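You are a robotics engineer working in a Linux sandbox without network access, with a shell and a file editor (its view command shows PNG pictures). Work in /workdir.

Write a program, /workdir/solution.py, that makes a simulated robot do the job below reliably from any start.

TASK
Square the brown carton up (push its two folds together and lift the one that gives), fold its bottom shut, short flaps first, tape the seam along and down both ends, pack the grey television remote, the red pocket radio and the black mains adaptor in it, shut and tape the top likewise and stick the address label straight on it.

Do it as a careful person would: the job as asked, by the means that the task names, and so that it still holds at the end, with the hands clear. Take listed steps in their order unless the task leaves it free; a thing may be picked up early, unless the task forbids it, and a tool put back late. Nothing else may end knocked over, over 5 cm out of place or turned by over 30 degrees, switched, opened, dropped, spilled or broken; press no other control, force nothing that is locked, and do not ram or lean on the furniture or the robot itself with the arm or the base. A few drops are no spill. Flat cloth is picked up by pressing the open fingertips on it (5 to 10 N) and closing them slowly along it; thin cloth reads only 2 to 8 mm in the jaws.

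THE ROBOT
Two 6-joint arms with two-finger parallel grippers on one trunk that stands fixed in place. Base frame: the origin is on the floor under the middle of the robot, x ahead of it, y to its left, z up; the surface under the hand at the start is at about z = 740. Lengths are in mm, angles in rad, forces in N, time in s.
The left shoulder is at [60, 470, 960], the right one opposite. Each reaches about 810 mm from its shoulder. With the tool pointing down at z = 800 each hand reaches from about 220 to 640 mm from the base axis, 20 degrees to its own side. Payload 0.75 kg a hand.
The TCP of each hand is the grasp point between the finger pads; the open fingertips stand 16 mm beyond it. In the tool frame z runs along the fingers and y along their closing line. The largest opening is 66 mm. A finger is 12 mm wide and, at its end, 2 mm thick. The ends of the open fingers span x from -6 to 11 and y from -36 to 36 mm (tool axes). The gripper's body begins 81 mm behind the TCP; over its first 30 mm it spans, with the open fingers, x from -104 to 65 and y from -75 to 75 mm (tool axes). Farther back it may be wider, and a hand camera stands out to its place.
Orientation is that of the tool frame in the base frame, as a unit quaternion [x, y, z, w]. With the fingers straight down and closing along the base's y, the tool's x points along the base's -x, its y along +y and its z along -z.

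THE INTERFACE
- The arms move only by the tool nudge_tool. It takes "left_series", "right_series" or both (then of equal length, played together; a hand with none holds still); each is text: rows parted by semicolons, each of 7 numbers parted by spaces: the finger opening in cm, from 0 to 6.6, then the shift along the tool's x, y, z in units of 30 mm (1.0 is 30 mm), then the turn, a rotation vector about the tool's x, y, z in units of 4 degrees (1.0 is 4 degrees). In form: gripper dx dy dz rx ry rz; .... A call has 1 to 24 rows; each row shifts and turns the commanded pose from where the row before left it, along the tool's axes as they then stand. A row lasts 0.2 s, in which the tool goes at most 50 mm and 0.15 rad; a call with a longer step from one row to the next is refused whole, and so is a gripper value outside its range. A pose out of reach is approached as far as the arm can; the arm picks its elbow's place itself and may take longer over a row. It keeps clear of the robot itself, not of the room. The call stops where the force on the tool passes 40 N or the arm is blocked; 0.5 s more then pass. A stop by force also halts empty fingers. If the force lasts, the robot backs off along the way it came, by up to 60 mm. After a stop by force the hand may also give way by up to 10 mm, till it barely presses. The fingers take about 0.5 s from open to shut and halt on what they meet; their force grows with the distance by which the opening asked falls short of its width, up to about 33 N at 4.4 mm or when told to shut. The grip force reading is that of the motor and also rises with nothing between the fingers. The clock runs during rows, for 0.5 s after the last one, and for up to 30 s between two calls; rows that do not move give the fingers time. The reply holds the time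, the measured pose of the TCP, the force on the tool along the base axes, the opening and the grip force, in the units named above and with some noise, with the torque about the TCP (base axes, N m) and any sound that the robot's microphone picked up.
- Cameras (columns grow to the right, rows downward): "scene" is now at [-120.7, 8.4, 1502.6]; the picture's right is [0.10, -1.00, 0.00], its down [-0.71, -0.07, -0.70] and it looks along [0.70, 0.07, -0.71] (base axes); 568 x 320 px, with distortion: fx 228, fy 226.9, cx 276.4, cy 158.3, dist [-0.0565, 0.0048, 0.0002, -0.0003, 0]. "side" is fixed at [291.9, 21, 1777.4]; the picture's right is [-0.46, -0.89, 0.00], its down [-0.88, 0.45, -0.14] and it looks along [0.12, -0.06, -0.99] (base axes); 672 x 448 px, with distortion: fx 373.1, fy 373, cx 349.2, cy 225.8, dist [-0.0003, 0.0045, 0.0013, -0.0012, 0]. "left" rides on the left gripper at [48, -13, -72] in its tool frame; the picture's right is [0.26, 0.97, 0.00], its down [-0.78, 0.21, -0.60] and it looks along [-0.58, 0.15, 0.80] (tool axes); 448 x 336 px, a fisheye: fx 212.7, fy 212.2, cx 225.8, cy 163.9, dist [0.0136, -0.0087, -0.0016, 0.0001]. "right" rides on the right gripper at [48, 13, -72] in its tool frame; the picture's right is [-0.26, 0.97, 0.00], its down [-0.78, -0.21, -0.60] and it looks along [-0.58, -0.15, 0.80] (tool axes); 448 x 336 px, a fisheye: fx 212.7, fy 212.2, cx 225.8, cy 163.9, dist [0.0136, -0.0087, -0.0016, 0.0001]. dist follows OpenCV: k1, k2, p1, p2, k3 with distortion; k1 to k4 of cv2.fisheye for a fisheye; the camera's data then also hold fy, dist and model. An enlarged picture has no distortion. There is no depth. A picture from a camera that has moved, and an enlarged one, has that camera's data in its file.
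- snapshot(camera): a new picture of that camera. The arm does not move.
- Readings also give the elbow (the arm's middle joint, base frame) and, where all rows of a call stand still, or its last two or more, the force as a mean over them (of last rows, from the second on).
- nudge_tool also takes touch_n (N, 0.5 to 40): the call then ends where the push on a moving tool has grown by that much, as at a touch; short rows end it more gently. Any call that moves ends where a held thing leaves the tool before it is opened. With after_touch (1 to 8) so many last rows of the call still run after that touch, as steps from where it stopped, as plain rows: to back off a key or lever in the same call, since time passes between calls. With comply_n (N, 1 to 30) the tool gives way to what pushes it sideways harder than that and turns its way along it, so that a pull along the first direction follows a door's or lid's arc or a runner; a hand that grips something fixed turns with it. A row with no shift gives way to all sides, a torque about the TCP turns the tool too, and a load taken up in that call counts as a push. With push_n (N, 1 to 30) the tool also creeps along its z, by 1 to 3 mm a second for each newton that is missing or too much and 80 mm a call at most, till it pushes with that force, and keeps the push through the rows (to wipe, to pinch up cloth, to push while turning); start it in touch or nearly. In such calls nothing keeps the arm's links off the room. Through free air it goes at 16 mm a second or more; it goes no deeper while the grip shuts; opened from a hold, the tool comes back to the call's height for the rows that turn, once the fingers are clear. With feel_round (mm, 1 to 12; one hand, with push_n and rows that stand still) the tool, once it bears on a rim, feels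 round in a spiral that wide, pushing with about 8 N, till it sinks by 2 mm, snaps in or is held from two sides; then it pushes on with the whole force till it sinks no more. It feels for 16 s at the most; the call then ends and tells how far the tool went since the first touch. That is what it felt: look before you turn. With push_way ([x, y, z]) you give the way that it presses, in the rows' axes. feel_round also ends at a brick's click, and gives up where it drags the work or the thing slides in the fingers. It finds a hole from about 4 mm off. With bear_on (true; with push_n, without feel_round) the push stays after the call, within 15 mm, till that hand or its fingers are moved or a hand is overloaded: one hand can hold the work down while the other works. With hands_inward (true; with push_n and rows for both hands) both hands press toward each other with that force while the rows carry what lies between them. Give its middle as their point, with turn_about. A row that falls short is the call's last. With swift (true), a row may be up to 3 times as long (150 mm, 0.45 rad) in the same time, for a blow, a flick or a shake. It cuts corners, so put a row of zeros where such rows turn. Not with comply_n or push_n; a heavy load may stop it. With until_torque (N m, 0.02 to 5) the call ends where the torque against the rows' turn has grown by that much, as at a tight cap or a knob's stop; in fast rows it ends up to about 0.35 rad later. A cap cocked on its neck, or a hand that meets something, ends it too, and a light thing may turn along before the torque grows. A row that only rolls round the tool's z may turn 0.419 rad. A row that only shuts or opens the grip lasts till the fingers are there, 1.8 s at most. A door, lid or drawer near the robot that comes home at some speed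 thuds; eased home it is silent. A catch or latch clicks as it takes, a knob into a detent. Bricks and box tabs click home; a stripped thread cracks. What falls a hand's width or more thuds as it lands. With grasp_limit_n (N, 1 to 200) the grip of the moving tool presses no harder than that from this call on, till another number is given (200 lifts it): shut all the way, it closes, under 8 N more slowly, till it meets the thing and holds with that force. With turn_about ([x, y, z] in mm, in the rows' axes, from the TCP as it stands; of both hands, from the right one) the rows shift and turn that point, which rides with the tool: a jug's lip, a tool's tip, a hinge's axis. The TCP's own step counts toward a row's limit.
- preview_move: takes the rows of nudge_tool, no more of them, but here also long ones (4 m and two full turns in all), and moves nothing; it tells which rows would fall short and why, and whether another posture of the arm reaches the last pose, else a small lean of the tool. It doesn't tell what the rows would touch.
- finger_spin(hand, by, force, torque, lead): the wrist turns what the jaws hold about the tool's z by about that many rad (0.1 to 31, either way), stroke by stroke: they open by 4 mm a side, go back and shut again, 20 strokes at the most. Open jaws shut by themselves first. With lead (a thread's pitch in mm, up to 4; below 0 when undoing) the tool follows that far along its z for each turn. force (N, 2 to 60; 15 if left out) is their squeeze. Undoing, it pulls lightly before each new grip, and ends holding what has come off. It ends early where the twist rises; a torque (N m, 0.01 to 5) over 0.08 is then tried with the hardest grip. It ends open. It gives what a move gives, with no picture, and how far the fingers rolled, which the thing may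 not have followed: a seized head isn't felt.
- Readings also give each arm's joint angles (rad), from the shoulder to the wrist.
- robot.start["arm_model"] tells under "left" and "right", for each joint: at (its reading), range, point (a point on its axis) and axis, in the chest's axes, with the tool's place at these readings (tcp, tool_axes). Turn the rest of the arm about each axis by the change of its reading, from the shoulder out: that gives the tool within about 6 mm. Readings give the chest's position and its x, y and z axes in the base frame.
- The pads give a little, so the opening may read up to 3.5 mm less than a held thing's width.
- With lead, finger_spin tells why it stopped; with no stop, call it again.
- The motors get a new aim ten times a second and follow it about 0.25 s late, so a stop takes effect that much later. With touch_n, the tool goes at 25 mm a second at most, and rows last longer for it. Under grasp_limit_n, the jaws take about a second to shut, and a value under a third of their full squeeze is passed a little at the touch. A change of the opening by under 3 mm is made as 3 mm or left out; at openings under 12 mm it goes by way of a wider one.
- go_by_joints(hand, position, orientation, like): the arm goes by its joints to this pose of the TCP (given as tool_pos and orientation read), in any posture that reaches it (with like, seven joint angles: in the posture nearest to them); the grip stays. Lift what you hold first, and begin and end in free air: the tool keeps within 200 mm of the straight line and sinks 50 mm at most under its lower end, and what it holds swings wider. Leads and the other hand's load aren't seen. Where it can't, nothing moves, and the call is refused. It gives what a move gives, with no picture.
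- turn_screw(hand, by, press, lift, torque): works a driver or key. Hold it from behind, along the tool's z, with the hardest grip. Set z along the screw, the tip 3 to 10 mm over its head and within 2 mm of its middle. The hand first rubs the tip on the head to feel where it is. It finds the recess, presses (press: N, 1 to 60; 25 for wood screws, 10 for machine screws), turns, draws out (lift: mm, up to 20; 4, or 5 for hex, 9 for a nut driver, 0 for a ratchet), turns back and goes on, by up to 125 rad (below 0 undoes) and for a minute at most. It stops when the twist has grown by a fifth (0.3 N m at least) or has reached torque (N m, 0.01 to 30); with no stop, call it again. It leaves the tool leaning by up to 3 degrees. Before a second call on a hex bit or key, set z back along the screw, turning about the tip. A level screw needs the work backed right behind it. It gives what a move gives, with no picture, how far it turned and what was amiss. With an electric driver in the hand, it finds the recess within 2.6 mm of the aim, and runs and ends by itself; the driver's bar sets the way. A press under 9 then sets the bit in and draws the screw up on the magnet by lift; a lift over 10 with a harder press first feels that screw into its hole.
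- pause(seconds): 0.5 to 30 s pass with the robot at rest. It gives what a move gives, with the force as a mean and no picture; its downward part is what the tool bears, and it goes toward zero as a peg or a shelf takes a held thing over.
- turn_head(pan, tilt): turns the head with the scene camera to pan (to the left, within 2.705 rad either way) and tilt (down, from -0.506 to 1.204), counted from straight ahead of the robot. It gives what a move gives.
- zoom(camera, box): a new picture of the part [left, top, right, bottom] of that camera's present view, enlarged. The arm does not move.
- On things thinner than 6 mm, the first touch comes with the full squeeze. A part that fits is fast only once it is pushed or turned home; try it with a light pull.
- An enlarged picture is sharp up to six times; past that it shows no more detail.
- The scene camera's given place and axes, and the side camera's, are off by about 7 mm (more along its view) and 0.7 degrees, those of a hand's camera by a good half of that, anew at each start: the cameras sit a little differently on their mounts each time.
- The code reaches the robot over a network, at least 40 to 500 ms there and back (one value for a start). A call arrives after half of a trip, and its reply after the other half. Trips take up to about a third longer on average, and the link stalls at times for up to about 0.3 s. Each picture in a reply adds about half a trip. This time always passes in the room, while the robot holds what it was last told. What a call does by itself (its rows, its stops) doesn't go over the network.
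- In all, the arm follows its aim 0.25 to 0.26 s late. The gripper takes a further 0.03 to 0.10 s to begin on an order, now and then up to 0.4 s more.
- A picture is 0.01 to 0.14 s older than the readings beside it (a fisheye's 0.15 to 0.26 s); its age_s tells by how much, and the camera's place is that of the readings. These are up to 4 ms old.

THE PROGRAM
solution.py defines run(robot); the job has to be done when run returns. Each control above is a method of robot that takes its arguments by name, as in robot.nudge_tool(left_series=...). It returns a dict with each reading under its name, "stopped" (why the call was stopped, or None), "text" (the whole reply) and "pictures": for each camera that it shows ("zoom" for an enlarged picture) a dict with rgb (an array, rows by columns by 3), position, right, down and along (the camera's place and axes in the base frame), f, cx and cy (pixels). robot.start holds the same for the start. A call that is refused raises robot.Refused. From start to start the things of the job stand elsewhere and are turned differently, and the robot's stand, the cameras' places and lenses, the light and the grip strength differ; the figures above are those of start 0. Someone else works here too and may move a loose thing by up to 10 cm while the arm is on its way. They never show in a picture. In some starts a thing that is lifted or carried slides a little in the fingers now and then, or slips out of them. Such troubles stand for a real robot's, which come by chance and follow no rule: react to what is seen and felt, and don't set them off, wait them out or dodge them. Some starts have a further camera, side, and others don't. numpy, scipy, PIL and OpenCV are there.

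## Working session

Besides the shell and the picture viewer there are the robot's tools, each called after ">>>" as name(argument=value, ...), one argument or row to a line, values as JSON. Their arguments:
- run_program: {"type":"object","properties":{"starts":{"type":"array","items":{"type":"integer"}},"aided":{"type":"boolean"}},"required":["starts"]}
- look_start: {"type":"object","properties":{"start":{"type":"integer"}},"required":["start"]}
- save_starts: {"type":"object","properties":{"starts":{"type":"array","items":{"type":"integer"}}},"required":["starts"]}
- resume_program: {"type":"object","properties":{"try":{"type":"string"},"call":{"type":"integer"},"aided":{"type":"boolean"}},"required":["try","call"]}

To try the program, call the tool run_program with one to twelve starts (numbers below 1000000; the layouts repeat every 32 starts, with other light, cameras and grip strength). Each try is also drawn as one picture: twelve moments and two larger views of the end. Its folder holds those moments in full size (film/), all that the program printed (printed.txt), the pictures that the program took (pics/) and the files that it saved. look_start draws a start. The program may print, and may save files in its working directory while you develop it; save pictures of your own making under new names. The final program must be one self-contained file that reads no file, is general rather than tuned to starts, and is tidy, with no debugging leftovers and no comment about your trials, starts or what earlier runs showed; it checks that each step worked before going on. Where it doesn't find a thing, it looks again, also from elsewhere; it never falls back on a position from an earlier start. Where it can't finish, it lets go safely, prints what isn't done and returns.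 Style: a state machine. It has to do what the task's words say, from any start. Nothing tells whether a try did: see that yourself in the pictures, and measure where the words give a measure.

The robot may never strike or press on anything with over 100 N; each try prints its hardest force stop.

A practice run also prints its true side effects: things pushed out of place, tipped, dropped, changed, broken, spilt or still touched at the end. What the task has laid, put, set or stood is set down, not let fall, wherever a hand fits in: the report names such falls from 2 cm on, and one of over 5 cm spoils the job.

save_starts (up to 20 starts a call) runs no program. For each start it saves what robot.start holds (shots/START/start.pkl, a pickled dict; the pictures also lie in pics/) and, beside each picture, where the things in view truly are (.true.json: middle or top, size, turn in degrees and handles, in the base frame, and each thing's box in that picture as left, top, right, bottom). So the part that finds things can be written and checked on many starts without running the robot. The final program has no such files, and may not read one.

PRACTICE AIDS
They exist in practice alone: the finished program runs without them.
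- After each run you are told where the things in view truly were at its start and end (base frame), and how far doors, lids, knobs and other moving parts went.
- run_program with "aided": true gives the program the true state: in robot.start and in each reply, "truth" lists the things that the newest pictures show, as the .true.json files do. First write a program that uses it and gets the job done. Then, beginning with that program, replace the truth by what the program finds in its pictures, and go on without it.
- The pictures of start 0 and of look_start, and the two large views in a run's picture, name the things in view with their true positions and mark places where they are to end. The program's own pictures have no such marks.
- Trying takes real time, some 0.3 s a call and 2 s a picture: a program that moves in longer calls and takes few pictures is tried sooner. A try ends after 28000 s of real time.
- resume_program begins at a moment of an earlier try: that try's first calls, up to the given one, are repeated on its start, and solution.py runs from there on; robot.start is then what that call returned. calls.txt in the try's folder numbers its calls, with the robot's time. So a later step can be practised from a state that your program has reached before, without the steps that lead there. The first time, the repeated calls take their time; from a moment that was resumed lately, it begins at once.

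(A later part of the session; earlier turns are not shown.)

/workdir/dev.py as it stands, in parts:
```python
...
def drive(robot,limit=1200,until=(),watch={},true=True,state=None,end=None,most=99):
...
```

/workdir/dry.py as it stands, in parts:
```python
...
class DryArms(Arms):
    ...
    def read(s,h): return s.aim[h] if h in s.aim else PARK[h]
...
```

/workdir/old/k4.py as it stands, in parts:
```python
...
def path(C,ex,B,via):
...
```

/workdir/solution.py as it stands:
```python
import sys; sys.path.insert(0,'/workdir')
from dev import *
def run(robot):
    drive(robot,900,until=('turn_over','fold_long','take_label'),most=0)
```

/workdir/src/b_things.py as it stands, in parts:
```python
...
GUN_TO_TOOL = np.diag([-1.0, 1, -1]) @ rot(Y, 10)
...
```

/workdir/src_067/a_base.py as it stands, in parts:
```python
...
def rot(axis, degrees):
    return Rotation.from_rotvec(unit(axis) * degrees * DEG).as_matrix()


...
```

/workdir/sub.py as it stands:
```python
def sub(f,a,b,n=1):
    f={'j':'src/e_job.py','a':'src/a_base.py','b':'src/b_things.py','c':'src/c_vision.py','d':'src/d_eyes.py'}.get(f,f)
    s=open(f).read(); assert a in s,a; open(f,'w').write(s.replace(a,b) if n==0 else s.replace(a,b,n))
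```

```bash
cd /workdir && sed -n 381,720p src/e_job.py; cat tl.sh; cat dry.py
```

```text
            gun.wring(OUT - 4, up, 5, gun.lid.u)
        gun.twist = 0
        gun.roll((OUT + 3, -10, 5), (OUT + 3, 16, 8), (OUT - 8, 28, 12), (102, 28, 15))

    def tape_seam(self, gun):
        """Halfway along, the left hand gives way and takes hold again behind the roller."""
        arms, lid, axes = self.arms, gun.lid, self.holder(self.box)
        top = gun.bear(102, 4, 15, Z, 6, 24)[1]
        require(gun.where()[1] > -4, 'the roller is not on the lid')
        top = gun.bear(55, top, 15, Z, 6, 6)[1]
        gun.roll((35, top, 12))
        self.check_hold('right', 'gun', HANDLE)
        arms.shift('left', 45 * Z)
        arms.go('left', by_tip(lid.at(25, 58, 45), axes), by_tip(lid.at(25, 58, 14), axes), grip=20)
        arms.creep({'left': [by_tip(lid.at(25, 58, 2), axes)]})
        arms.press({'left': -16 * Z})
        gun.roll((-15, top, -15))
        top = gun.bear(-55, top, -35, Z, 5.5, 10)[1]
        top = gun.bear(-102, top, -35, Z, 5.5, 6)[1]
        gun.roll((-108, 16, -45), (-OUT - 6, 14, -54), (-OUT - 10, -14, -58))

    def tape_near_end(self, gun):
        arms = self.arms
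        arms.creep({'right': [gun.pose(-OUT - 6, -15, -58)]})
        for up in -15, -28, -41, -54:
            gun.wring(4 - OUT, up, -58, -gun.lid.u)
        arms.heard('snap')
        for lean in -48, -40, -33, -26:
            gun.roll((4 - OUT, -54, lean))
            if arms.heard('snap'):
                break
        gun.twist = 0
        gun.roll((-OUT - 14, -50, lean))
        arms.shift('right', 110 * Z)

    def return_gun(self):
        arms = self.arms
        way = self.gun_way()[::-1]
        p, axes = way[0]
        if not arms.parked('left'):
            self.rise('left', 70)
            arms.park('left')
        along, across, up = self.box.local(Gun(arms, self.box).roller())
        if np.hypot(along, across) < 200:
            self.rise('right', 75 - up)
            arms.go('right', (p + (self.box.origin[2] + 65 - TABLE) * Z, axes))
        arms.go('right', (p + 15 * Z, axes))
        arms.creep({'right': way[:1]})
        arms.go('right', *way[1:], steady=True)
        arms.held = None
        arms.grip('right', 66, rows=4)
        arms.shift('right', 90 * Z)
        arms.park('right')
        return 'check_tape'

    def check_tape(self):
        """Looks at the seam and the near end from the head, and at the far end from the right hand."""
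        box = self.find_box(shut=True)
        front, back = self.eyes.look(box.origin, 380), self.eyes.glance(box.at(HALF_LONG), 130 * box.u - 60 * box.v)
        seam = box.grid(np.linspace(-105, 105, 22), (-8, 8), CARD)
        near, far = (np.concatenate([box.grid([end * HALF_LONG], (-10, 0, 10), -down) for down in (10, 17, 24)]) for end in (-1, 1))
        covered = np.maximum(front.shade('tape', seam), back.shade('tape', seam)), front.shade('tape', near), back.shade('tape', far)
        print('covered', [round(part.mean(), 2) for part in covered])
        if min(part.mean() for part in covered) < 0.6:
            self.setbacks['tapes', self.upright] += 1
            require(self.setbacks['tapes', self.upright] < 4, 'the tape does not stick')
            return 'fold_long'
        self.steps_done = 4 if self.upright else 2
        return 'take_label' if self.upright else 'turn_over'

    # ------------------------------------------------------------ turning over and packing

    def turn_over(self):
        """The hands press the long walls between them. The left is the pivot, while the right rolls the carton over."""
        arms, box = self.arms, self.box
        self.choose_site(-195)
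        lean = max(self.stretch(box), self.stretch(self.site))

        def hands(off, *steps):
            poses = {h: [] for h in HANDS}
            for roll, clear in steps:
                part, tilt = roll / 180, 86 + roll / 18
                height = HALF_LONG * sind(roll) + max(106 * cosd(roll), -65 * cosd(roll)) + clear
                axis = Place(at_height(box.origin + (self.site.origin - box.origin) * part, TABLE + height),
                             box.yaw + (self.site.yaw - box.yaw) * part)
                rolled = rot(Z, axis.yaw) @ rot(Y, 15 - roll) @ leaning(Y, tilt, X)
                poses['left'].append(by_tip(axis.at(0, HALF_WIDE + off + 3, 4), leaning(heading(axis.yaw - 90 + lean), 62, axis.u)))
                poses['right'].append(by_tip(axis.at(0, -HALF_WIDE - off), rolled))
            return poses

        def squeeze():
            return sum(side * (arms.pose(h)[0] - arms.target(h)[0]) @ box.v for h, side in zip(HANDS, (1, -1)))

        arms.fly({h: poses[0] for h, poses in hands(50, (0, 110)).items()}, {'left': 0, 'right': 64})
        arms.move(hands(25, (0, 3)))
        arms.creep(hands(8, (0, 0)))
        off = -2
        for _ in range(4):
            arms.move(hands(off, (0, 0)), speed=30, steady=True)
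            if squeeze() > 9:
                break
            off -= (11 - squeeze()) / 2
        arms.move(hands(off, (0, 25)), speed=80, steady=True)
        for rolls in np.arange(15, 181, 15).reshape(6, 2):
            arms.move(hands(off, *[(roll, 22) for roll in rolls]), speed=100, spin=30, steady=True)
        arms.move(hands(off, (180, -1)), speed=40, steady=True)
        arms.move(hands(22, (180, 4)), speed=60)
        arms.move(hands(45, (180, 130)))
        arms.park()
        return 'find_side'

    def find_side(self):
        """Sees whether the taped bottom is still up or the carton stands on it."""
        view = self.eyes.look(self.site.at(up=100), 650)
        taped = fit_shut_box(view, self.box, 110)
        upright = fit_open_box(view, Place(self.site.at(up=WALL + CARD), self.site.yaw), 110, [0, 0, 0, 0])
        if view.shade('tape', taped.grid(np.linspace(-100, 100, 11), (0,), CARD)).mean() > 0.7 and taped.score > upright.score:
            self.box = taped
            self.setbacks['turns'] += 1
            require(self.setbacks['turns'] < 4, 'the carton does not turn over')
            return 'turn_over'
        require(upright.score > 0.55, 'the carton does not stand on its bottom')
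        self.upright, self.box, self.flaps = True, upright, [0, 0, 0, 0]
        return 'spread'

    def spread(self):
        """Bends the long flaps outward, which makes room for the hand."""
        arms, box = self.arms, self.find_box()

        def both(*steps):
            return {h: [self.beside_flap(box, h, angle * part, *rest) for angle, *rest in steps] for h, part in zip(HANDS, (0.72, 1))}

        inside = {h: poses[0] for h, poses in both((0, -38)).items()}
        arms.fly({h: (p + 60 * Z, axes) for h, (p, axes) in inside.items()}, {'left': 60, 'right': 50})
        arms.move(both((0, -38)))
        arms.move(both((-15, -22), (-30, -22), (-45, -22, 50), (-60, -30, 45)), speed=60)
        arms.call('pause', seconds=2)
        arms.move({h: [(arms.target(h)[0] + 110 * Z, arms.target(h)[1])] for h in HANDS})
        arms.park()
        self.flaps[2:] = -15, -28
        return 'pack'

    def way_to(self, hand, item, along, twist, tilt):
        """Tool poses down to a grip on a thing beside the carton, keeping off the edge of its open flap."""
        place = Place(item.at(along), item.yaw + twist)
        across = self.box.local(place.origin)[1]
        entry = place.origin + np.sign(across) * max(0, 188 - abs(across)) * self.box.v
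        high = entry + (205 * Z - 50 * self.box.v if hand == 'right' else 140 * Z)
        tips = high, entry + 120 * Z, entry + 45 * Z, place.at(up=45), place.at(up=7)
        return [by_tip(tip, leaning(place.u, tilt, place.v)) for tip in tips]

    def pack(self):
        """The right hand stows what it can take, and the left passes it the rest. The radio goes in last, on top."""
        box = self.find_box()
        items = {name: self.eyes.find(name) for name in ITEMS if name not in self.packed}
        if not items:
            self.steps_done = 3
            return 'fold_short'

        def clear(name, points):
            return all(items[other].distance(points, *ITEMS[other][:2]) > 3 for other in items if other != name)

        def takes(hand, name, item, along, twist, tilt):
            fingers = Place(item.at(along), item.yaw + twist).grid((-10 - tilt / 2, 0, 10), (-40, -33, 33, 40))
            return clear(name, fingers) and reaches(hand, self.way_to(hand, item, along, twist, tilt))

        def relays(name):
            length, width, _ = ITEMS[name]
            for across, ahead in itertools.product((195, 210, 180, 165, 225, 240), (0, 20, 40, 60)):
                relay = Place(at_height(box.at(length / 2 - 115 + ahead, across), TABLE), 0)
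                outline = relay.grid(np.linspace(-length, length, 16) / 2, (-width / 2 - 10, 0, width / 2 + 10))
                if clear(name, outline) and takes('right', name, relay, *GRIP):
                    yield relay

        due = sorted(items.keys() - {'radio'} or items, key=lambda name: items[name].origin[1] + 0.5 * items[name].origin[0])
        in_the_way = [name for name in items if name not in due and box.local(items[name].origin)[1] > 0]
        for names in due, in_the_way:
            for name in names:
                if takes('right', name, items[name], *GRIP):
                    if name in due:
                        self.stow(name, items[name])
                    else:
                        self.shift_item('right', name, items[name], GRIP, Place(at_height(box.at(10, -205), TABLE), 0))
                    return 'pack'
            for off, name, twist, tilt in itertools.product((0, 0.1, -0.1, 0.2, -0.2, 0.3, -0.3), names, (0, -12, -24), (0, 10, 20, 30, 38)):
                grip = off * ITEMS[name][0], twist, tilt
                if (ITEMS[name][1] < 50 or not twist) and takes('left', name, items[name], *grip):
                    for relay in relays(name):
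                        if takes('left', name, relay, grip[0], 0, tilt):
                            self.shift_item('left', name, items[name], grip, relay)
                            return 'pack'
        raise Trouble('there is no room to take the things')

    def pick(self, hand, name, item, grip):
        """Takes a thing across its width and lifts it. Gives the fingertips' height over its underside and the way back."""
        arms = self.arms
        way = self.way_to(hand, item, *grip)
        arms.fly({hand: way[0]}, {hand: 66})
        arms.go(hand, way[1])
        way = self.way_to(hand, self.eyes.confirm(name, hand), *grip)
        arms.go(hand, *way[2:4])
        arms.settle(hand, within=1.5)
        arms.creep({hand: way[4:]})
        height = arms.tip(hand)[2] - TABLE
        require(height < ITEMS[name][2] - 6, 'a finger is not down beside the %s' % name)
        arms.grip(hand, 0, rows=4)
        self.check_hold(hand, name, ITEMS[name][1])

        def put_back():
            if np.linalg.norm(arms.pose(hand)[0] - way[3][0]) > 90:
                self.rise(hand, TABLE + 205 - arms.tip(hand)[2])
                arms.go(hand, *way[:2])
            arms.go(hand, *way[2:])
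            arms.grip(hand, 66)
            arms.go(hand, *way[3::-1])

        arms.held, self.put_back = name, put_back
        arms.go(hand, *way[3:1:-1])
        self.check_hold(hand, name, ITEMS[name][1])
        return height, way[1::-1]

    def shift_item(self, hand, name, item, grip, spot):
        arms = self.arms
        height, way_back = self.pick(hand, name, item, grip)
        way = self.way_to(hand, spot, grip[0], 0, grip[2])
        over_carton = way_back + way[:2] if hand == 'right' else []
        arms.go(hand, *over_carton, *way[2:4])
        self.check_hold(hand, name, ITEMS[name][1])
        arms.creep({hand: [by_tip(spot.at(grip[0], 0, height - 1), way[4][1])]})
        arms.held, self.eyes.seen[name] = None, spot
        arms.grip(hand, 66)
        arms.go(hand, *way[3::-1])
        arms.park(hand)

    def stow(self, name, item):
        arms = self.arms
        across, turn, bed, lean = STOWED[name]
        height, way_back = self.pick('right', name, item, GRIP)
        floor = Place(at_height(self.box.origin, TABLE + 2 * CARD), self.box.yaw)
        axes = rot(floor.u, lean) @ rot(Z, turn) @ leaning(floor.u, GRIP[2], floor.v)
        down = [by_tip(floor.at(0, across * part, up), axes) for part, up in ((0.6, 200), (0.8, 100), (1, 35 + bed))]
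        arms.go('right', *way_back, down[0])
        self.check_hold('right', name, ITEMS[name][1])
        arms.go('right', *down[1:], speed=90)
        arms.creep({'right': [by_tip(floor.at(0, across, bed + height + abs(lean) / 3), axes)]}, speed=40)
        arms.held = None
        arms.grip('right', min(66, ITEMS[name][1] + 12))
        arms.go('right', *down[::-1])
        arms.grip('right', 66)
        stowed = SHAPES[name].locate(self.eyes.snapshot('right'), Place(floor.at(0, across, bed), floor.yaw + turn), 50, 30)
        print('stowed', name, floor.local(stowed.origin).round(), round(stowed.yaw - floor.yaw), round(stowed.score, 2))
        arms.park('right')
        self.packed.append(name)

    # ------------------------------------------------------------ labelling

    def take_label(self):
        """Gets a finger under the end that stands out from the feeder, bends that end up, pinches it and peels."""
        arms, label = self.arms, self.eyes.find('label')
        axes = leaning(label.u, 35, -label.u)

        def under(bend, opening, back=0.0, up=0.0, lean=0):
            end = label.at(22 * (1 - cosd(bend)) - 57 - back, 0, 22 * sind(bend) + up)
            return end - 2 * axes[:, 2] - opening / 2 * axes[:, 1], rot(label.v, -lean) @ axes @ rot(Y, -self.skew)

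        peeling = (50, 0, -5, 20), (50, 0, -20, 90, 13), (50, 0, 10, 140, 13)
        for self.skew in 0, 4, 8, 12, 16:
            if reaches('right', [under(*step) for step in ((50, 30),) + peeling], 5):
                break
        arms.fly({'right': under(0, 30, 40, 100)}, {'right': 30})
        arms.go('right', under(0, 30, 22, 20))
        arms.creep({'right': [under(0, 30, 18)]})
        arms.creep({'right': [under(0, 30)]})
        arms.creep({'right': [under(20, 30), under(35, 30), under(50, 30)]}, speed=30)
        arms.creep({'right': [under(50, 0, 0, 2)]}, {'right': 0}, speed=30)
        arms.grip('right', 0)
        arms.go('right', *[under(*step) for step in peeling], speed=50)
        return 'stick_label'

    def label_place(self):
        return Place(self.box.at(0, 27, CARD), self.box.yaw)

    def stick_label(self):
        """Sets the label's free end on the lid, lays the rest down towards the robot and draws the fingers off."""
        arms, spot = self.arms, self.label_place()

        def holding(along, up, tilt=58):
            p, axes = by_tip(spot.at(along, 0, up), leaning(spot.u, tilt, -spot.u))
            return p, axes @ rot(Y, -self.skew)

        arms.go('right', holding(30, 130, 35), holding(-5, 95))
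        for angles in (45,), (60, 74), (86,):
            arms.creep({'right': [holding(62 - 99 * sind(angle), 99 * cosd(angle) + 2) for angle in angles]})
        arms.grip('right', 12)
        arms.creep({'right': [holding(-48, 11), holding(-75, 11)]}, speed=40)
        arms.shift('right', 70 * Z)
        return 'press_label'

    def press_label(self):
        """Presses the label on, spot by spot, along its sides and along its middle."""
        arms, spot = self.arms, self.label_place()

        def on(along, up):
            return by_tip(spot.at(along, 0, up), leaning(spot.u, 0, spot.v))

        arms.fly({'right': on(0, 70)}, {'right': 56})
        for opening in 56, 18:
            arms.go('right', on(0, 15), grip=opening)
            arms.creep({'right': [on(0, -3)]})
            arms.press({'right': -9 * Z})
            along = 0
            for following in 16, 32, 48, -16, -32, -48:
                arms.go('right', on(along, 18), on(following, 18), on(following, -3), on(following, -3), steady=True)
                along = following
            arms.go('right', on(along, 20))
        arms.go('right', on(0, 120))
        arms.park()
        return 'check_label'

    def check_label(self):
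        self.find_box(shut=True)
        spot = self.label_place()
        label = SHAPES['stuck label'].locate(self.eyes.look(spot.origin, 300), spot, 50, 30)
        if label.score < 0.7:
            self.setbacks['labels'] += 1
            require(self.setbacks['labels'] < 4, 'the label is not on the carton')
            return 'take_label'
        if abs(label.yaw - spot.yaw) > 5:
            print('Not done: the label is %.0f degrees askew' % abs(label.yaw - spot.yaw))
        return 'done'


def run(robot):
    Job(robot).run()
#!/bin/bash
# usage: tl.sh rundir-pattern [n lines] [which]  -> compact taping log
for d in runs/$1; do echo "## $d"; awk -v w=${3:-1} '/^== tape/{k++} /^== /{on=($2=="tape"&&k==w)} on' $d/log.txt | grep -v '^==' | sed -E 's/ F\[[^]]*\]//; s/ e\[[^]]*\]//; s/ \|\|.*//; s/^#[0-9]+ [a-z_]+:[0-9]+ //; s/^ +#[0-9]+ heard: /*/; s/gun\[([^]]*)\]/<\1>/; s/ w22//; s/ d(-?[0-9]+) \|R/ t\1 /' | grep -v '^|L' | head -${2:-99} | tr '\n' '~' | sed -E 's/~\*/ */g; s/~/ | /g'; echo; done
"""Kinematic dry run of the job with ideal arms, for each layout."""
from dev import *
import json
Arms.play=sys.modules['dev']._play
class R:
    class Refused(Exception): pass
    def __init__(s,n):
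        s.start=pickle.load(open('shots/%d/start.pkl'%n,'rb')); s.t=0
class DryArms(Arms):
    def play(s,paths,grips=None,**k):
        for h,p in paths.items(): s.aim[h]=p[-1]; s.sent[h]=p[-1]
        s.opening.update(grips or {}); s.robot.t+=.2*max(map(len,paths.values()))+.9; return True
    def read(s,h): return s.aim[h] if h in s.aim else PARK[h]
    def call(s,*a,**k): return {}
    def width(s,h): return s.w
class DryEyes:
    def __init__(s,arms): s.arms=arms; s.seen={}
    def calibrate(s): pass
    def find(s,name):
        if name not in s.seen:
            s.T.setdefault('red tape gun',{'centre':np.array(s.T['address label']['centre'])+[-174,-410,-46],'yaw':10}); s.seen[name]=true_place(s.T,name)[1]
        return s.seen[name]
    def confirm(s,name,hand): return s.seen[name]
    def shifted(s,*a): return False
    def look(s,*a): return s
    def snapshot(s,*a): return s
    def shade(s,n,p): return np.ones(3)
    glance=RealEyes.glance
    def search(s,name,fit,guess,*a):
        if name=='opened carton': return Place(guess.origin,guess.yaw,lean=0)
        p=s.job.on_site(); p.flaps=s.job.flaps; return p
    look_twice=None
Shape.locate=lambda s,v,p,*a:Place(p.origin,p.yaw,score=1); NS['print']=lambda *a:None
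_sl=Job.slide
def sl(s,flat,goal): _sl(s,flat,goal); out.append('slide%s y%.0f>%.0f'%(f0((goal.origin-flat.origin)[:2]),flat.yaw,goal.yaw))
Job.slide=sl
NS['require']=lambda *a:None; Gun.bearing=lambda s,l,n: 6 if n[2] else 1.9+abs(s.twist)/6
_po=Job.shift_item
def po(s,hand,name,item,grip,relay): _po(s,hand,name,item,grip,relay); out.append('relay %s%s'%(name[:3],f0(grip) if hand=='left' else 'R'))
Job.shift_item=po; Job.check_hold=lambda *a:None
NS['Arms']=DryArms; NS['Eyes']=DryEyes
L=pickle.load(open('layouts.pkl','rb'))
for n in map(int,sys.argv[1:]):
    r=R(n); j=Job(r); j.eyes.job=j; j.eyes.T={}
    j.eyes.T=L[n]
    out=[]
    for st,up in [('survey',0),('arrange',0),('arrange',0),('square',0),('stand',0),('fold_short',0),('fold_long',0),('take_gun',0),('tape',0),('return_gun',0),('check_tape',0),('turn_over',0),('spread',1),*[('pack',1)]*8,('fold_short',1),('fold_long',1),('take_gun',1),('tape',1),('return_gun',1),('check_tape',1),('take_label',1),('stick_label',1),('press_label',1)]:
        j.upright=bool(up)
        if st=='spread': j.flaps=[0,0,0,0]
        if st=='square': out.append('tilt%d'%j.tilt)
        try: getattr(j,st)()
        except Trouble as e:
            out.append('%s%d:%d %s'%(st,up,[f.lineno for f in traceback.extract_tb(sys.exc_info()[2]) if 'job' in f.filename][-1],e)); j.arms.aim=dict(PARK)
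    o=[o for o in (out if os.environ.get('ALL') else dict.fromkeys(out)) if os.environ.get('ALL') or not o.startswith('relay')]
    if o: print(n,int(r.t),f0(j.site.origin[:2]),' | '.join(o).replace('does not reach','!').replace('the ','').replace('relay ','').replace(' hand',''))
```

```bash
cd /workdir && python3 - <<'E'
from sub import sub
sub('b',"rot(Y, 10)","rot(Y, 22)")
E
bash tl.sh '07[345]*' 60; cat sub.py; cat ev.sh; cat lg.sh
```

```text
## runs/073_start38
<-6 -1 1> a-0 T0.12 t0 [152 -2 71] | <-7 -2 3> a-0 T0.08 t0 [152 -0 68] | <-7 -1 4> a-0 T0.02 t0 [144 -3 -43] | <-7 -0 3> a0 T0.07 t0 [138 -0 -54] | <-9 -1 4> a0 T0.08 t0 [128 -1 -58] | <-9 -0 4> a0 T0.05 t0 [121 -0 -57] | <-7 -1 2> a0 T-0.25 t0 [121 -1 -56] | <-8 1 3> a1 T-0.05 t0 [124 2 -48] *rip | <-9 -10 2> a-3 T-0.72 t5 [134 2 -50] | <-10 -15 1> a-4 T-0.87 t10 [138 1 -49] | <-10 -15 -0> a-4 T-0.90 t12 [139 0 -49] w23 | <-10 -18 0> a-5 T-0.97 t14 [140 -0 -49] w23 | <-9 -15 -1> a-5 T-0.93 t14 [138 -1 -43] w24 | <-9 -16 -1> a-5 T-1.05 t16 [139 -1 -43] w24 | <-8 -15 -2> a-5 T-0.98 t16 [137 -1 -34] w24 *rip | <-8 -15 -2> a-4 T-0.91 t16 [136 -2 -24] w24 | <-8 -17 -2> a-5 T-1.08 t17 [139 -3 -23] w24 | <-2 1 -1> a1 T-0.05 t0 [106 0 19] | <-2 1 -0> a1 T0.10 t0 [104 3 9] | <-1 2 -1> a1 T0.19 t0 [105 3 9] | <-2 -0 -1> a0 T0.28 t0 [106 3 8] | <-2 -3 -1> a-0 T0.35 t0 [108 3 8] | <-2 -1 -1> a0 T0.37 t0 [108 4 7] | <-5 -12 -1> a-3 T0.85 t0 [55 4 3] | <-5 -12 -1> a-3 T0.80 t0 [36 6 4] *snap | <-4 2 -2> a1 T-0.51 t0 [3 9 7] | <-2 20 -3> a5 T-0.53 t0 [-42 5 -4] w23 | <-2 20 -3> a5 T-0.51 t0 [-89 5 -4] w23 | <-3 3 -3> a1 T0.29 t0 [-134 4 -15] | <-4 1 -4> a0 T0.40 t0 [-132 1 -15] | <-4 0 -4> a-0 T0.48 t0 [-126 -1 -17] | <-3 4 -3> a1 T0.88 t-5 [-129 1 -21] | <-2 6 -2> a2 T0.95 t-8 [-130 1 -21] w23 | <-2 5 -2> a1 T0.89 t-8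 [-129 1 -31] w23 | <-2 6 -3> a2 T1.03 t-10 [-131 0 -34] w23 | <-2 7 -2> a2 T0.96 t-10 [-130 0 -45] w23 | <-1 7 -2> a2 T1.01 t-10 [-131 0 -57] w23 | <-1 6 -3> a2 T0.75 t-10 [-130 0 -59] w23 | <-2 6 -4> a2 T0.80 t-10 [-131 -1 -59] w23 | <-3 4 -4> a1 T0.81 t-10 [-133 -1 -58] w23 | <-3 2 -2> a1 T0.81 t-10 [-136 2 -54] w24 | <-11 -30 -4> a-9 T0.13 t0 [-138 -1 -51] w23 | <-10 -30 -4> a-8 T0.20 t0 [-142 -1 52] w23 | too many setbacks | 
## runs/074_start59
<-4 -1 -10> a1 T-0.01 t0 [152 -4 70] | <-6 -2 -1> a0 T0.05 t0 [153 -3 66] | <-6 -1 -1> a0 T0.07 t0 [143 -5 -43] | <-6 -1 -1> a1 T0.12 t0 [137 2 -50] | <-6 -2 -1> a0 T0.11 t0 [127 3 -53] | <-5 -1 -1> a0 T-0.14 t0 [125 2 -52] | <-6 -1 -2> a1 T-0.17 t0 [124 2 -52] | <-5 1 -2> a1 T-0.25 t0 [122 2 -52] | <-5 1 -1> a1 T-0.13 t0 [125 3 -48] | <-6 -8 -2> a-2 T-0.54 t5 [131 4 -49] | <-5 -9 -4> a-2 T-0.56 t10 [133 2 -48] w24 | <-4 -9 -5> a-2 T-0.69 t15 [135 2 -48] w25 *rip | <-4 -12 -5> a-3 T-0.88 t20 [137 2 -50] w26 | <-4 -15 -5> a-4 T-1.01 t23 [139 2 -49] w27 | <-3 -10 -5> a-3 T-0.92 t23 [136 2 -41] w27 | <-4 -16 -6> a-4 T-1.05 t25 [140 1 -40] w28 | <-3 -15 -6> a-4 T-1.01 t25 [139 -0 -29] w28 | <-4 -14 -6> a-4 T-1.02 t25 [138 -0 -19] w28 | <4 0 -7> a1 T-0.07 t0 [105 2 24] | <4 -4 -6> a-0 T0.43 t0 [103 5 14] | <2 -12 -6> a-2 T0.34 t0 [56 3 10] | <1 -12 -6> a-2 T0.47 t0 [56 4 9] *snap, rip | <-0 -18 -6> a-4 T0.42 t0 [36 5 7] w23 *rip, rip | <1 -4 -5> a-0 T-0.03 t0 [-9 8 12] *rip | <1 2 -5> a1 T-0.23 t0 [-48 6 9] *rip | <1 2 -5> a1 T-0.30 t0 [-94 7 10] | <1 -3 -5> a-0 T0.35 t0 [-136 3 -15] | <0 -3 -5> a-1 T0.48 t0 [-133 1 -16] | <-0 -7 -5> a-2 T0.44 t0 [-124 1 -17] | <1 -6 -7> a-1 T0.56 t-5 [-125 2 -18] w23 | <2 -4 -6> a-1 T0.66 t-10 [-126 2 -18] w24 | <4 -2 -8> a-0 T0.91 t-15 [-129 4 -19] w26 *rip | <4 -0 -8> a0 T0.98 t-17 [-130 4 -22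] w27 | <4 -2 -9> a-0 T0.90 t-17 [-129 1 -33] w27 | <5 2 -9> a1 T1.17 t-20 [-132 1 -37] w28 *rip | <5 1 -10> a1 T1.06 t-20 [-132 1 -48] w28 | <5 1 -9> a1 T1.14 t-20 [-131 2 -60] w28 | <5 -2 -9> a0 T0.88 t-20 [-130 2 -58] w28 *snap | <5 -1 -10> a0 T0.70 t-20 [-131 1 -57] w28 | <-2 -37 -10> a-10 T0.03 t0 [-137 -0 -48] w24 | <-0 -36 -10> a-9 T0.27 t0 [-142 -2 52] w24 | too many setbacks | 
## runs/075_start38
<159 7 78> a0 b3 T0.09 t0 [152 -2 70] | <158 -1 79> a-0 b0 T0.08 t0 [152 -1 72] | <154 -2 -35> a0 b0 T0.02 t0 [146 -2 -43] | <142 -3 -51> a-0 b-0 T0.06 t0 [136 -1 -59] | <134 -2 -49> a0 b-0 T0.03 t0 [125 -1 -57] | <129 -3 -49> a-0 b-0 T-0.08 t0 [121 -1 -57] | <130 -2 -49> a0 b-0 T-0.23 t0 [121 -1 -56] | <128 -2 -48> a-0 b-0 T-0.25 t0 [123 -0 -56] *rip | <129 3 -48> a-2 b1 T-0.83 t5 [129 1 -56] | <127 4 -47> a-3 b1 T-0.88 t8 [131 -0 -56] w23 | <127 4 -47> a-3 b1 T-0.95 t10 [132 -1 -55] w23 | <129 6 -47> a-3 b2 T-0.98 t12 [133 -1 -55] w23 *rip | <128 8 -37> a-3 b2 T-0.77 t12 [131 -1 -45] w24 | <130 9 -37> a-4 b2 T-1.15 t16 [137 -0 -45] w24 | <129 11 -26> a-3 b3 T-0.97 t16 [133 -2 -33] w24 *rip | <129 11 -16> a-3 b3 T-0.90 t16 [133 -2 -23] w24 | <129 11 -14> a-5 b4 T-1.11 t18 [137 -2 -22] w25 | <109 14 22> a0 b4 T-0.05 t0 [103 2 20] | <105 12 12> a0 b3 T0.16 t0 [101 2 10] | <102 15 11> a-0 b3 T0.43 t0 [99 4 8] *rip | <54 10 11> a-1 b2 T0.48 t0 [55 2 7] | <35 10 11> a-1 b2 T0.41 t0 [34 2 7] *rip *rip, rip | <-3 9 11> a0 b2 T-0.16 t0 [-8 5 9] *rip | <-43 9 11> a0 b2 T-0.29 t0 [-48 4 7] *rip | <-88 8 11> a1 b2 T-0.38 t0 [-93 3 7] | <-132 8 -13> a0 b2 T0.38 t0 [-137 1 -16] | <-129 7 -14> a-0 b2 T0.41 t0 [-132 -0 -16] | <-124 6 -18> a-1 b2 T0.58 t0 [-126 1 -17] *rip | <-124 4 -19> a0 b1 T0.95 t-5 [-129 1 -21] w23 | <-123 8 -17> a1 b2 T0.97 t-6 [-129 2 -20] w23 *rip | <-124 6 -32>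 a-1 b1 T0.91 t-6 [-128 1 -32] w23 | <-123 6 -32> a1 b1 T0.96 t-8 [-130 1 -34] w23 *rip | <-123 6 -42> a1 b1 T0.97 t-8 [-129 2 -46] w23 | <-124 8 -54> a1 b2 T0.91 t-8 [-129 2 -56] w23 | <-124 5 -58> a1 b2 T1.05 t-10 [-130 -0 -61] w24 | <-123 7 -57> a1 b2 T0.82 t-10 [-130 2 -59] w24 *snap | <-125 7 -56> a1 b2 T0.70 t-10 [-131 0 -58] w24 | <-161 10 -65> a-9 b3 T0.23 t0 [-137 -0 -51] w24 | <-169 8 37> a-9 b3 T0.24 t0 [-143 -1 51] w24 | 
def sub(f,a,b,n=1):
    f={'j':'src/e_job.py','a':'src/a_base.py','b':'src/b_things.py','c':'src/c_vision.py','d':'src/d_eyes.py'}.get(f,f)
    s=open(f).read(); assert a in s,a; open(f,'w').write(s.replace(a,b) if n==0 else s.replace(a,b,n))
#!/bin/bash
# usage: ev.sh run  -> the troubles of each start
for d in /workdir/runs/$1_start*; do echo "${d##*_} $(grep -E '>>|STOP|Error|too many|WATCH' $d/log.txt | sed -E 's/^ +//; s/stopped in row [0-9]+ //; s/the force on the tool passed its limit.*/force/; s/: the held.*/ left/; s/np.float64//g; s/ >>//' | cut -c1-${W:-80} | tr '\n' '|') END $(grep '^==' $d/log.txt | tail -1 | cut -c4-)"; done
#!/bin/bash
# usage: lg.sh start from to   (call numbers)
d=$(ls -d /workdir/runs/${RUN:-*}_start$1 | sort -V | tail -1)
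awk -v a=${2:-0} -v b=${3:-99999} '{n=$0; if(match(n,/#[0-9]+/)){k=substr(n,RSTART+1,RLENGTH-1)+0}} k>=a&&k<=b' $d/log.txt | sed -E 's/ w(66|50|60|40)//g; s/^ +#[0-9]+ /   /; s/stopped in row [0-9]+ //; s/ e\[-?[012] -?[012] -?[012]\]//g' | cut -c1-${W:-190}
```

```bash
cd /workdir && cat > build.py <<'E'
"""Concatenates src/*.py into solution.py."""
import glob
open('/workdir/solution.py','w').write(''.join(open(f).read() for f in sorted(glob.glob('/workdir/src/*.py'))))
E
cat > stub.sh <<'E'
#!/bin/bash
# usage: stub.sh "args of drive"
printf "import sys; sys.path.insert(0,'/workdir')\nfrom dev import *\ndef run(robot):\n    drive(robot,%s)\n" "$1" > /workdir/solution.py
E
chmod +x stub.sh
python3 - <<'E'
from sub import sub
sub('b',"return rot(Y, -self.droop) @ GUN_TO_TOOL @ rot(Z, self.twist)","return rot(Z, -self.twist) @ rot(Y, -self.droop) @ GUN_TO_TOOL")
E
time python3 dry.py 0 2 4 6 7 9 11 16 19 21 27 | grep -E '!|cannot|tilt0|no room|Error'
```

```text
real	0m9.907s
user	0m10.001s
sys	0m0.062s
```

```bash
cd /workdir && ./stub.sh "900,until=('turn_over','fold_long','take_label'),most=0"
```

```text
(no output)
```

>>> resume_program(
  try="067_start59",
  call=164,
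  aided=true,
)

```text
start 59: the program ran to its end; ended at 421 s after 69 calls; force stops 0; side effects: none; picture: runs/076_start59/film.png
truly, at the start (base frame, mm): brown carton middle [425.0, -130.0, 742.0], turned -90.0 degrees; grey television remote middle [361.0, 150.0, 750.0], turned 105.0 degrees; brown carton inside top [385.0, -130.0, 818.0], turned -90.0 degrees; red pocket radio middle [366.0, 32.0, 754.0], turned 83.0 degrees; black mains adaptor middle [527.0, 80.0, 755.0], turned -95.0 degrees; address label middle [618.0, -95.0, 815.0], turned -90.0 degrees; brown carton front bottom flap middle [341.0, -130.0, 742.0], turned to 0.0 degrees (shut 90.0, open 0.0); brown carton back bottom flap middle [341.0, -280.0, 751.0], turned to 0.0 degrees (shut 90.0, open 0.0); brown carton left bottom flap middle [345.0, -95.0, 748.0], turned to 0.0 degrees (shut 90.0, open 0.0); brown carton back wall middle [425.0, -280.0, 751.0], turned to 178.0 degrees (shut 90.0, open 0.0); brown carton left wall middle [425.0, -95.0, 748.0], turned to 2.0 degrees (shut 90.0, open 0.0); brown carton right bottom flap middle [345.0, -315.0, 744.0], turned to -0.0 degrees (shut 90.0, open 0.0); brown carton front top flap middle [509.0, -130.0, 742.0], turned to 0.0 degrees (shut 90.0, open 0.0); brown carton left top flap middle [505.0, -95.0, 748.0], turned to 0.0 degrees (shut 90.0, open 0.0); brown carton back top flap middle [509.0, -280.0, 751.0], turned to 0.0 degrees (shut 90.0, open 0.0); label feeder middle [643.0, -95.0, 777.0], turned -90.0 degrees
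truly, at the end (base frame, mm): brown carton middle [356.0, -94.0, 861.0], turned 176.0 degrees; grey television remote middle [361.0, 150.0, 750.0], turned 105.0 degrees; brown carton inside top [351.0, -170.0, 901.0], turned 176.0 degrees; red pocket radio middle [364.0, 36.0, 754.0], turned 85.0 degrees; black mains adaptor middle [527.0, 80.0, 755.0], turned -95.0 degrees; address label middle [618.0, -95.0, 815.0], turned -90.0 degrees; red tape gun middle [463.0, -498.0, 769.0], turned 8.0 degrees; brown carton back bottom flap middle [354.0, -217.0, 930.0], turned to 53.1 degrees (shut 90.0, open 0.0); brown carton back wall middle [352.0, -247.0, 861.0], turned to 88.1 degrees (shut 90.0, open 0.0); brown carton right bottom flap middle [280.0, -165.0, 904.0], turned to 88.6 degrees (shut 90.0, open 0.0); brown carton left bottom flap middle [427.0, -176.0, 904.0], turned to 88.6 degrees (shut 90.0, open 0.0); brown carton back top flap middle [352.0, -247.0, 778.0], turned to -0.1 degrees (shut 90.0, open 0.0); brown carton right wall middle [242.0, -164.0, 861.0], turned to 91.9 degrees (shut 90.0, open 0.0); brown carton front bottom flap middle [354.0, -124.0, 930.0], turned to 53.3 degrees (shut 90.0, open 0.0)
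truly, parts that move: brown carton front bottom flap turns from 90 (shut) to 0 (open) degrees: 0 at the start, 0 to 90.3 on the way, 53.3 at the end; brown carton back bottom flap turns from 90 (shut) to 0 (open) degrees: 0 at the start, 0 to 90.3 on the way, 53.1 at the end; brown carton left bottom flap turns from 90 (shut) to 0 (open) degrees: 0 at the start, 0 to 90.2 on the way, 88.6 at the end; brown carton back wall turns from 90 (shut) to 0 (open) degrees: 178 at the start, 87.6 to 178 on the way, 88.1 at the end; brown carton left wall turns from 90 (shut) to 0 (open) degrees: 2 at the start, 2 to 92.4 on the way, 91.9 at the end; brown carton right bottom flap turns from 90 (shut) to 0 (open) degrees: -0 at the start, -0 to 90.2 on the way, 88.6 at the end; brown carton front top flap turns from 90 (shut) to 0 (open) degrees: 0 at the start, 0 to 3.3 on the way, 1.4 at the end; brown carton left top flap turns from 90 (shut) to 0 (open) degrees: 0 at the start, 0 to 0 on the way, -0 at the end
```

>>> resume_program(
  try="067_start38",
  call=150,
  aided=true,
)

```text
start 38: the program ran to its end; ended at 364 s after 68 calls; force stops 0; side effects: none; picture: runs/077_start38/film.png
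truly, at the start (base frame, mm): grey television remote middle [426.0, 89.0, 750.0], turned 80.0 degrees; brown carton inside top [483.0, -220.0, 818.0], turned -89.0 degrees; red pocket radio middle [387.0, -11.0, 754.0], turned -62.0 degrees; black mains adaptor middle [614.0, 48.0, 755.0], turned -89.0 degrees; address label middle [680.0, -143.0, 815.0], turned -76.0 degrees; brown carton back bottom flap middle [442.0, -371.0, 751.0], turned to 0.0 degrees (shut 90.0, open 0.0); brown carton front bottom flap middle [439.0, -221.0, 742.0], turned to 0.0 degrees (shut 90.0, open 0.0); brown carton back wall middle [526.0, -369.0, 751.0], turned to 178.0 degrees (shut 90.0, open 0.0); brown carton left bottom flap middle [442.0, -186.0, 748.0], turned to 0.0 degrees (shut 90.0, open 0.0); brown carton right bottom flap middle [447.0, -406.0, 744.0], turned to -0.0 degrees (shut 90.0, open 0.0); brown carton left wall middle [522.0, -184.0, 748.0], turned to 2.0 degrees (shut 90.0, open 0.0); brown carton right wall middle [527.0, -405.0, 744.0], turned to 2.0 degrees (shut 90.0, open 0.0); brown carton back top flap middle [610.0, -368.0, 751.0], turned to 0.0 degrees (shut 90.0, open 0.0); brown carton front top flap middle [606.0, -218.0, 742.0], turned to 0.0 degrees (shut 90.0, open 0.0); brown carton left top flap middle [602.0, -183.0, 748.0], turned to 0.0 degrees (shut 90.0, open 0.0); red tape gun middle [504.0, -575.0, 769.0], turned 9.0 degrees
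truly, at the end (base frame, mm): brown carton middle [422.0, -98.0, 861.0], turned 175.0 degrees; grey television remote middle [426.0, 89.0, 750.0], turned 80.0 degrees; brown carton inside top [415.0, -174.0, 901.0], turned 175.0 degrees; red pocket radio middle [386.0, -10.0, 754.0], turned -62.0 degrees; black mains adaptor middle [614.0, 48.0, 755.0], turned -89.0 degrees; address label middle [680.0, -143.0, 815.0], turned -76.0 degrees; brown carton back bottom flap middle [417.0, -221.0, 930.0], turned to 53.0 degrees (shut 90.0, open 0.0); brown carton back wall middle [414.0, -251.0, 861.0], turned to 88.1 degrees (shut 90.0, open 0.0); red tape gun middle [513.0, -567.0, 769.0], turned 9.0 degrees; brown carton right bottom flap middle [345.0, -167.0, 904.0], turned to 88.6 degrees (shut 90.0, open 0.0); brown carton back top flap middle [414.0, -252.0, 778.0], turned to -0.6 degrees (shut 90.0, open 0.0); brown carton left bottom flap middle [491.0, -182.0, 904.0], turned to 88.6 degrees (shut 90.0, open 0.0); brown carton right wall middle [307.0, -165.0, 861.0], turned to 91.9 degrees (shut 90.0, open 0.0); brown carton front bottom flap middle [419.0, -128.0, 930.0], turned to 53.2 degrees (shut 90.0, open 0.0)
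truly, parts that move: brown carton back bottom flap turns from 90 (shut) to 0 (open) degrees: 0 at the start, 0 to 90.3 on the way, 53 at the end; brown carton front bottom flap turns from 90 (shut) to 0 (open) degrees: 0 at the start, 0 to 90.3 on the way, 53.2 at the end; brown carton back wall turns from 90 (shut) to 0 (open) degrees: 178 at the start, 87.6 to 178 on the way, 88.1 at the end; brown carton left bottom flap turns from 90 (shut) to 0 (open) degrees: 0 at the start, 0 to 90.1 on the way, 88.6 at the end; brown carton right bottom flap turns from 90 (shut) to 0 (open) degrees: -0 at the start, -0 to 90.1 on the way, 88.6 at the end; brown carton left wall turns from 90 (shut) to 0 (open) degrees: 2 at the start, 2 to 92.4 on the way, 91.9 at the end; brown carton right wall turns from 90 (shut) to 0 (open) degrees: 2 at the start, 2 to 92.4 on the way, 91.9 at the end; brown carton back top flap turns from 90 (shut) to 0 (open) degrees: 0 at the start, -1.8 to 0 on the way, -0.6 at the end
```

```bash
cd /workdir; bash tl.sh '07[67]*' 60; bash ev.sh '07[67]'
```

```text
## runs/076_start59
<155 23 75> a1 b6 T-0.01 t0 [152 -4 70] | <157 -1 71> a1 b-1 T0.05 t0 [153 -3 65] | <149 -6 -37> a1 b-2 T0.08 t0 [145 -5 -42] | <139 1 -45> a1 b-2 T0.12 t0 [135 2 -51] | <128 2 -46> a0 b-2 T0.10 t0 [126 3 -53] | <128 1 -47> a0 b-1 T-0.15 t0 [124 2 -53] | <127 2 -47> a1 b-1 T-0.22 t0 [123 2 -52] | <128 4 -44> a1 b-1 T-0.07 t0 [125 3 -49] | <128 6 -48> a-1 b-0 T-0.52 t5 [130 1 -54] | <127 11 -48> a-2 b2 T-0.58 t10 [132 1 -53] w24 | <128 12 -49> a-2 b2 T-0.69 t15 [134 -2 -53] w25 | <128 16 -49> a-3 b3 T-0.92 t20 [136 -1 -53] w26 | <129 16 -49> a-3 b4 T-1.01 t22 [138 -2 -53] w27 | <129 17 -37> a-2 b4 T-0.87 t22 [135 -2 -40] w27 | <130 16 -37> a-3 b4 T-1.11 t25 [139 -2 -40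] w28 | <129 16 -26> a-3 b4 T-0.97 t25 [136 -3 -28] w29 | <129 15 -16> a-3 b3 T-0.92 t25 [135 -2 -18] w29 | <104 30 20> a1 b6 T-0.09 t0 [103 1 24] | <97 30 12> a0 b6 T0.43 t0 [98 4 14] | <45 34 12> a-2 b7 T0.28 t0 [54 3 11] | <42 31 12> a-3 b6 T0.58 t0 [53 4 9] | <17 35 12> a-4 b7 T0.47 t0 [33 5 8] w23 | <25 24 12> a8 b5 T-0.50 t0 [-4 4 7] w23 | <-29 16 12> a6 b2 T-0.11 t0 [-51 3 5] w23 | <-29 18 11> a5 b3 T-0.28 t0 [-49 4 5] w23 | <-72 17 11> a6 b2 T-0.43 t0 [-94 6 3] w23 | <-133 14 -22> a-1 b3 T0.39 t0 [-137 0 -16] | <-128 10 -20> a-1 b2 T0.48 t0 [-132 -0 -16] | <-126 16 -29> a-3 b3 T0.48 t0 [-123 0 -16] | <-126 21 -29> a-3 b4 T0.61 t-5 [-124 1 -17] w24 | <-126 25 -30> a-2 b6 T0.71 t-10 [-127 0 -18] w25 | <-128 28 -31> a-1 b7 T0.96 t-15 [-130 0 -22] w26 | <-129 31 -33> a-2 b7 T1.06 t-17 [-130 0 -21] w27 | <-128 32 -45> a-3 b8 T0.86 t-17 [-128 -1 -32] w28 | <-129 33 -46> a-1 b9 T1.11 t-20 [-132 -2 -37] w29 | <-129 35 -56> a-1 b8 T1.01 t-20 [-131 0 -47] w29 | <-128 35 -71> a-1 b8 T1.03 t-20 [-131 -0 -61] w29 | <-129 32 -70> a-2 b8 T0.79 t-20 [-129 -1 -58] w29 | <-132 34 -66> a-1 b8 T0.82 t-20 [-133 1 -56] w29 | <-140 37 -63> a-1 b9 T0.89 t-20 [-137 3 -53] w29 | <-149 37 -59> a-2 b8 T1.00 t-20 [-139 5 -50] w29 | <-171 28 -69> a-9 b7 T0.05 t0 [-136 0 -50] w24 | <-176 25 33> a-9 b7 T0.24 t0 [-142 -2 53] w24 | 
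## runs/077_start38
<159 7 78> a-0 b3 T0.12 t0 [152 -2 71] | <158 -2 75> a-0 b-0 T0.07 t0 [152 -0 67] | <154 -2 -35> a-0 b0 T0.02 t0 [146 -3 -43] | <142 -1 -51> a0 b0 T0.06 t0 [134 -1 -58] | <132 -1 -48> a-0 b0 T0.08 t0 [125 -1 -56] | <128 -1 -48> a-0 b0 T-0.13 t0 [121 -1 -56] | <129 0 -48> a0 b0 T-0.28 t0 [121 -0 -56] | <130 0 -49> a1 b0 T-0.24 t0 [125 -0 -56] *rip | <130 1 -47> a-2 b1 T-0.75 t5 [132 -1 -56] | <131 5 -47> a-3 b2 T-0.87 t9 [136 -2 -54] w23 | <129 6 -46> a-3 b3 T-0.96 t12 [136 -3 -55] w23 *rip | <128 7 -34> a-3 b3 T-0.90 t12 [134 -2 -41] w23 | <130 9 -34> a-3 b3 T-1.06 t14 [137 -2 -42] w24 | <131 11 -26> a-2 b4 T-0.83 t14 [134 -2 -33] w24 | <130 10 -25> a-5 b4 T-1.16 t16 [140 -4 -32] w24 | <131 13 -16> a-3 b4 T-0.99 t16 [137 -3 -23] w25 | <111 18 20> a2 b5 T-0.09 t0 [103 1 21] | <110 21 11> a1 b6 T0.13 t0 [103 2 11] | <102 23 13> a-0 b6 T0.44 t0 [100 3 10] | <55 23 12> a-1 b6 T0.43 t0 [54 4 8] | <37 22 11> a0 b6 T0.39 t0 [34 3 7] *snap | <20 21 13> a4 b6 T-0.75 t0 [3 2 9] | <-31 15 11> a5 b4 T-0.09 t0 [-52 3 0] w23 | <-30 16 12> a5 b4 T-0.26 t0 [-50 4 1] | <-75 17 10> a4 b4 T-0.32 t0 [-93 4 1] | <-130 16 -12> a1 b4 T0.38 t0 [-136 2 -17] | <-129 16 -14> a-0 b4 T0.38 t0 [-133 1 -15] | <-123 15 -16> a-0 b4 T0.55 t0 [-127 0 -17] | <-124 15 -18> a1 b4 T0.94 t-5 [-130 0 -21] | <-124 12 -18> a1 b3 T0.98 t-6 [-132 1 -22] w23 | <-125 14 -32> a-1 b3 T0.88 t-6 [-128 2 -31] w23 | <-123 15 -32> a2 b4 T1.09 t-9 [-132 0 -36] w23 | <-125 18 -44> a0 b5 T0.94 t-9 [-130 2 -45] w24 | <-126 18 -45> a2 b5 T1.05 t-10 [-134 1 -50] w24 | <-126 18 -56> a1 b4 T0.94 t-10 [-131 2 -59] w24 | <-125 17 -57> a2 b5 T1.15 t-12 [-134 0 -63] w24 | <-125 20 -57> a1 b6 T0.90 t-12 [-133 0 -59] w24 | <-128 18 -57> a1 b5 T0.80 t-12 [-134 1 -58] w24 | <-129 20 -55> a1 b5 T1.00 t-12 [-136 1 -56] w24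 | <-134 19 -52> a2 b5 T1.04 t-12 [-138 4 -52] w24 | <-174 18 -57> a-10 b5 T0.15 t0 [-139 1 -50] w24 | <-175 18 46> a-9 b6 T0.21 t0 [-144 -2 53] w24 | 
start59 #233 covered [(0.0), (0.0), (0.59)]|too many setbacks| END check_tape call 224 t 402
start38 #218 covered [(0.01), (0.0), (0.92)]|too many setbacks| END check_tape call 209 t 348
```

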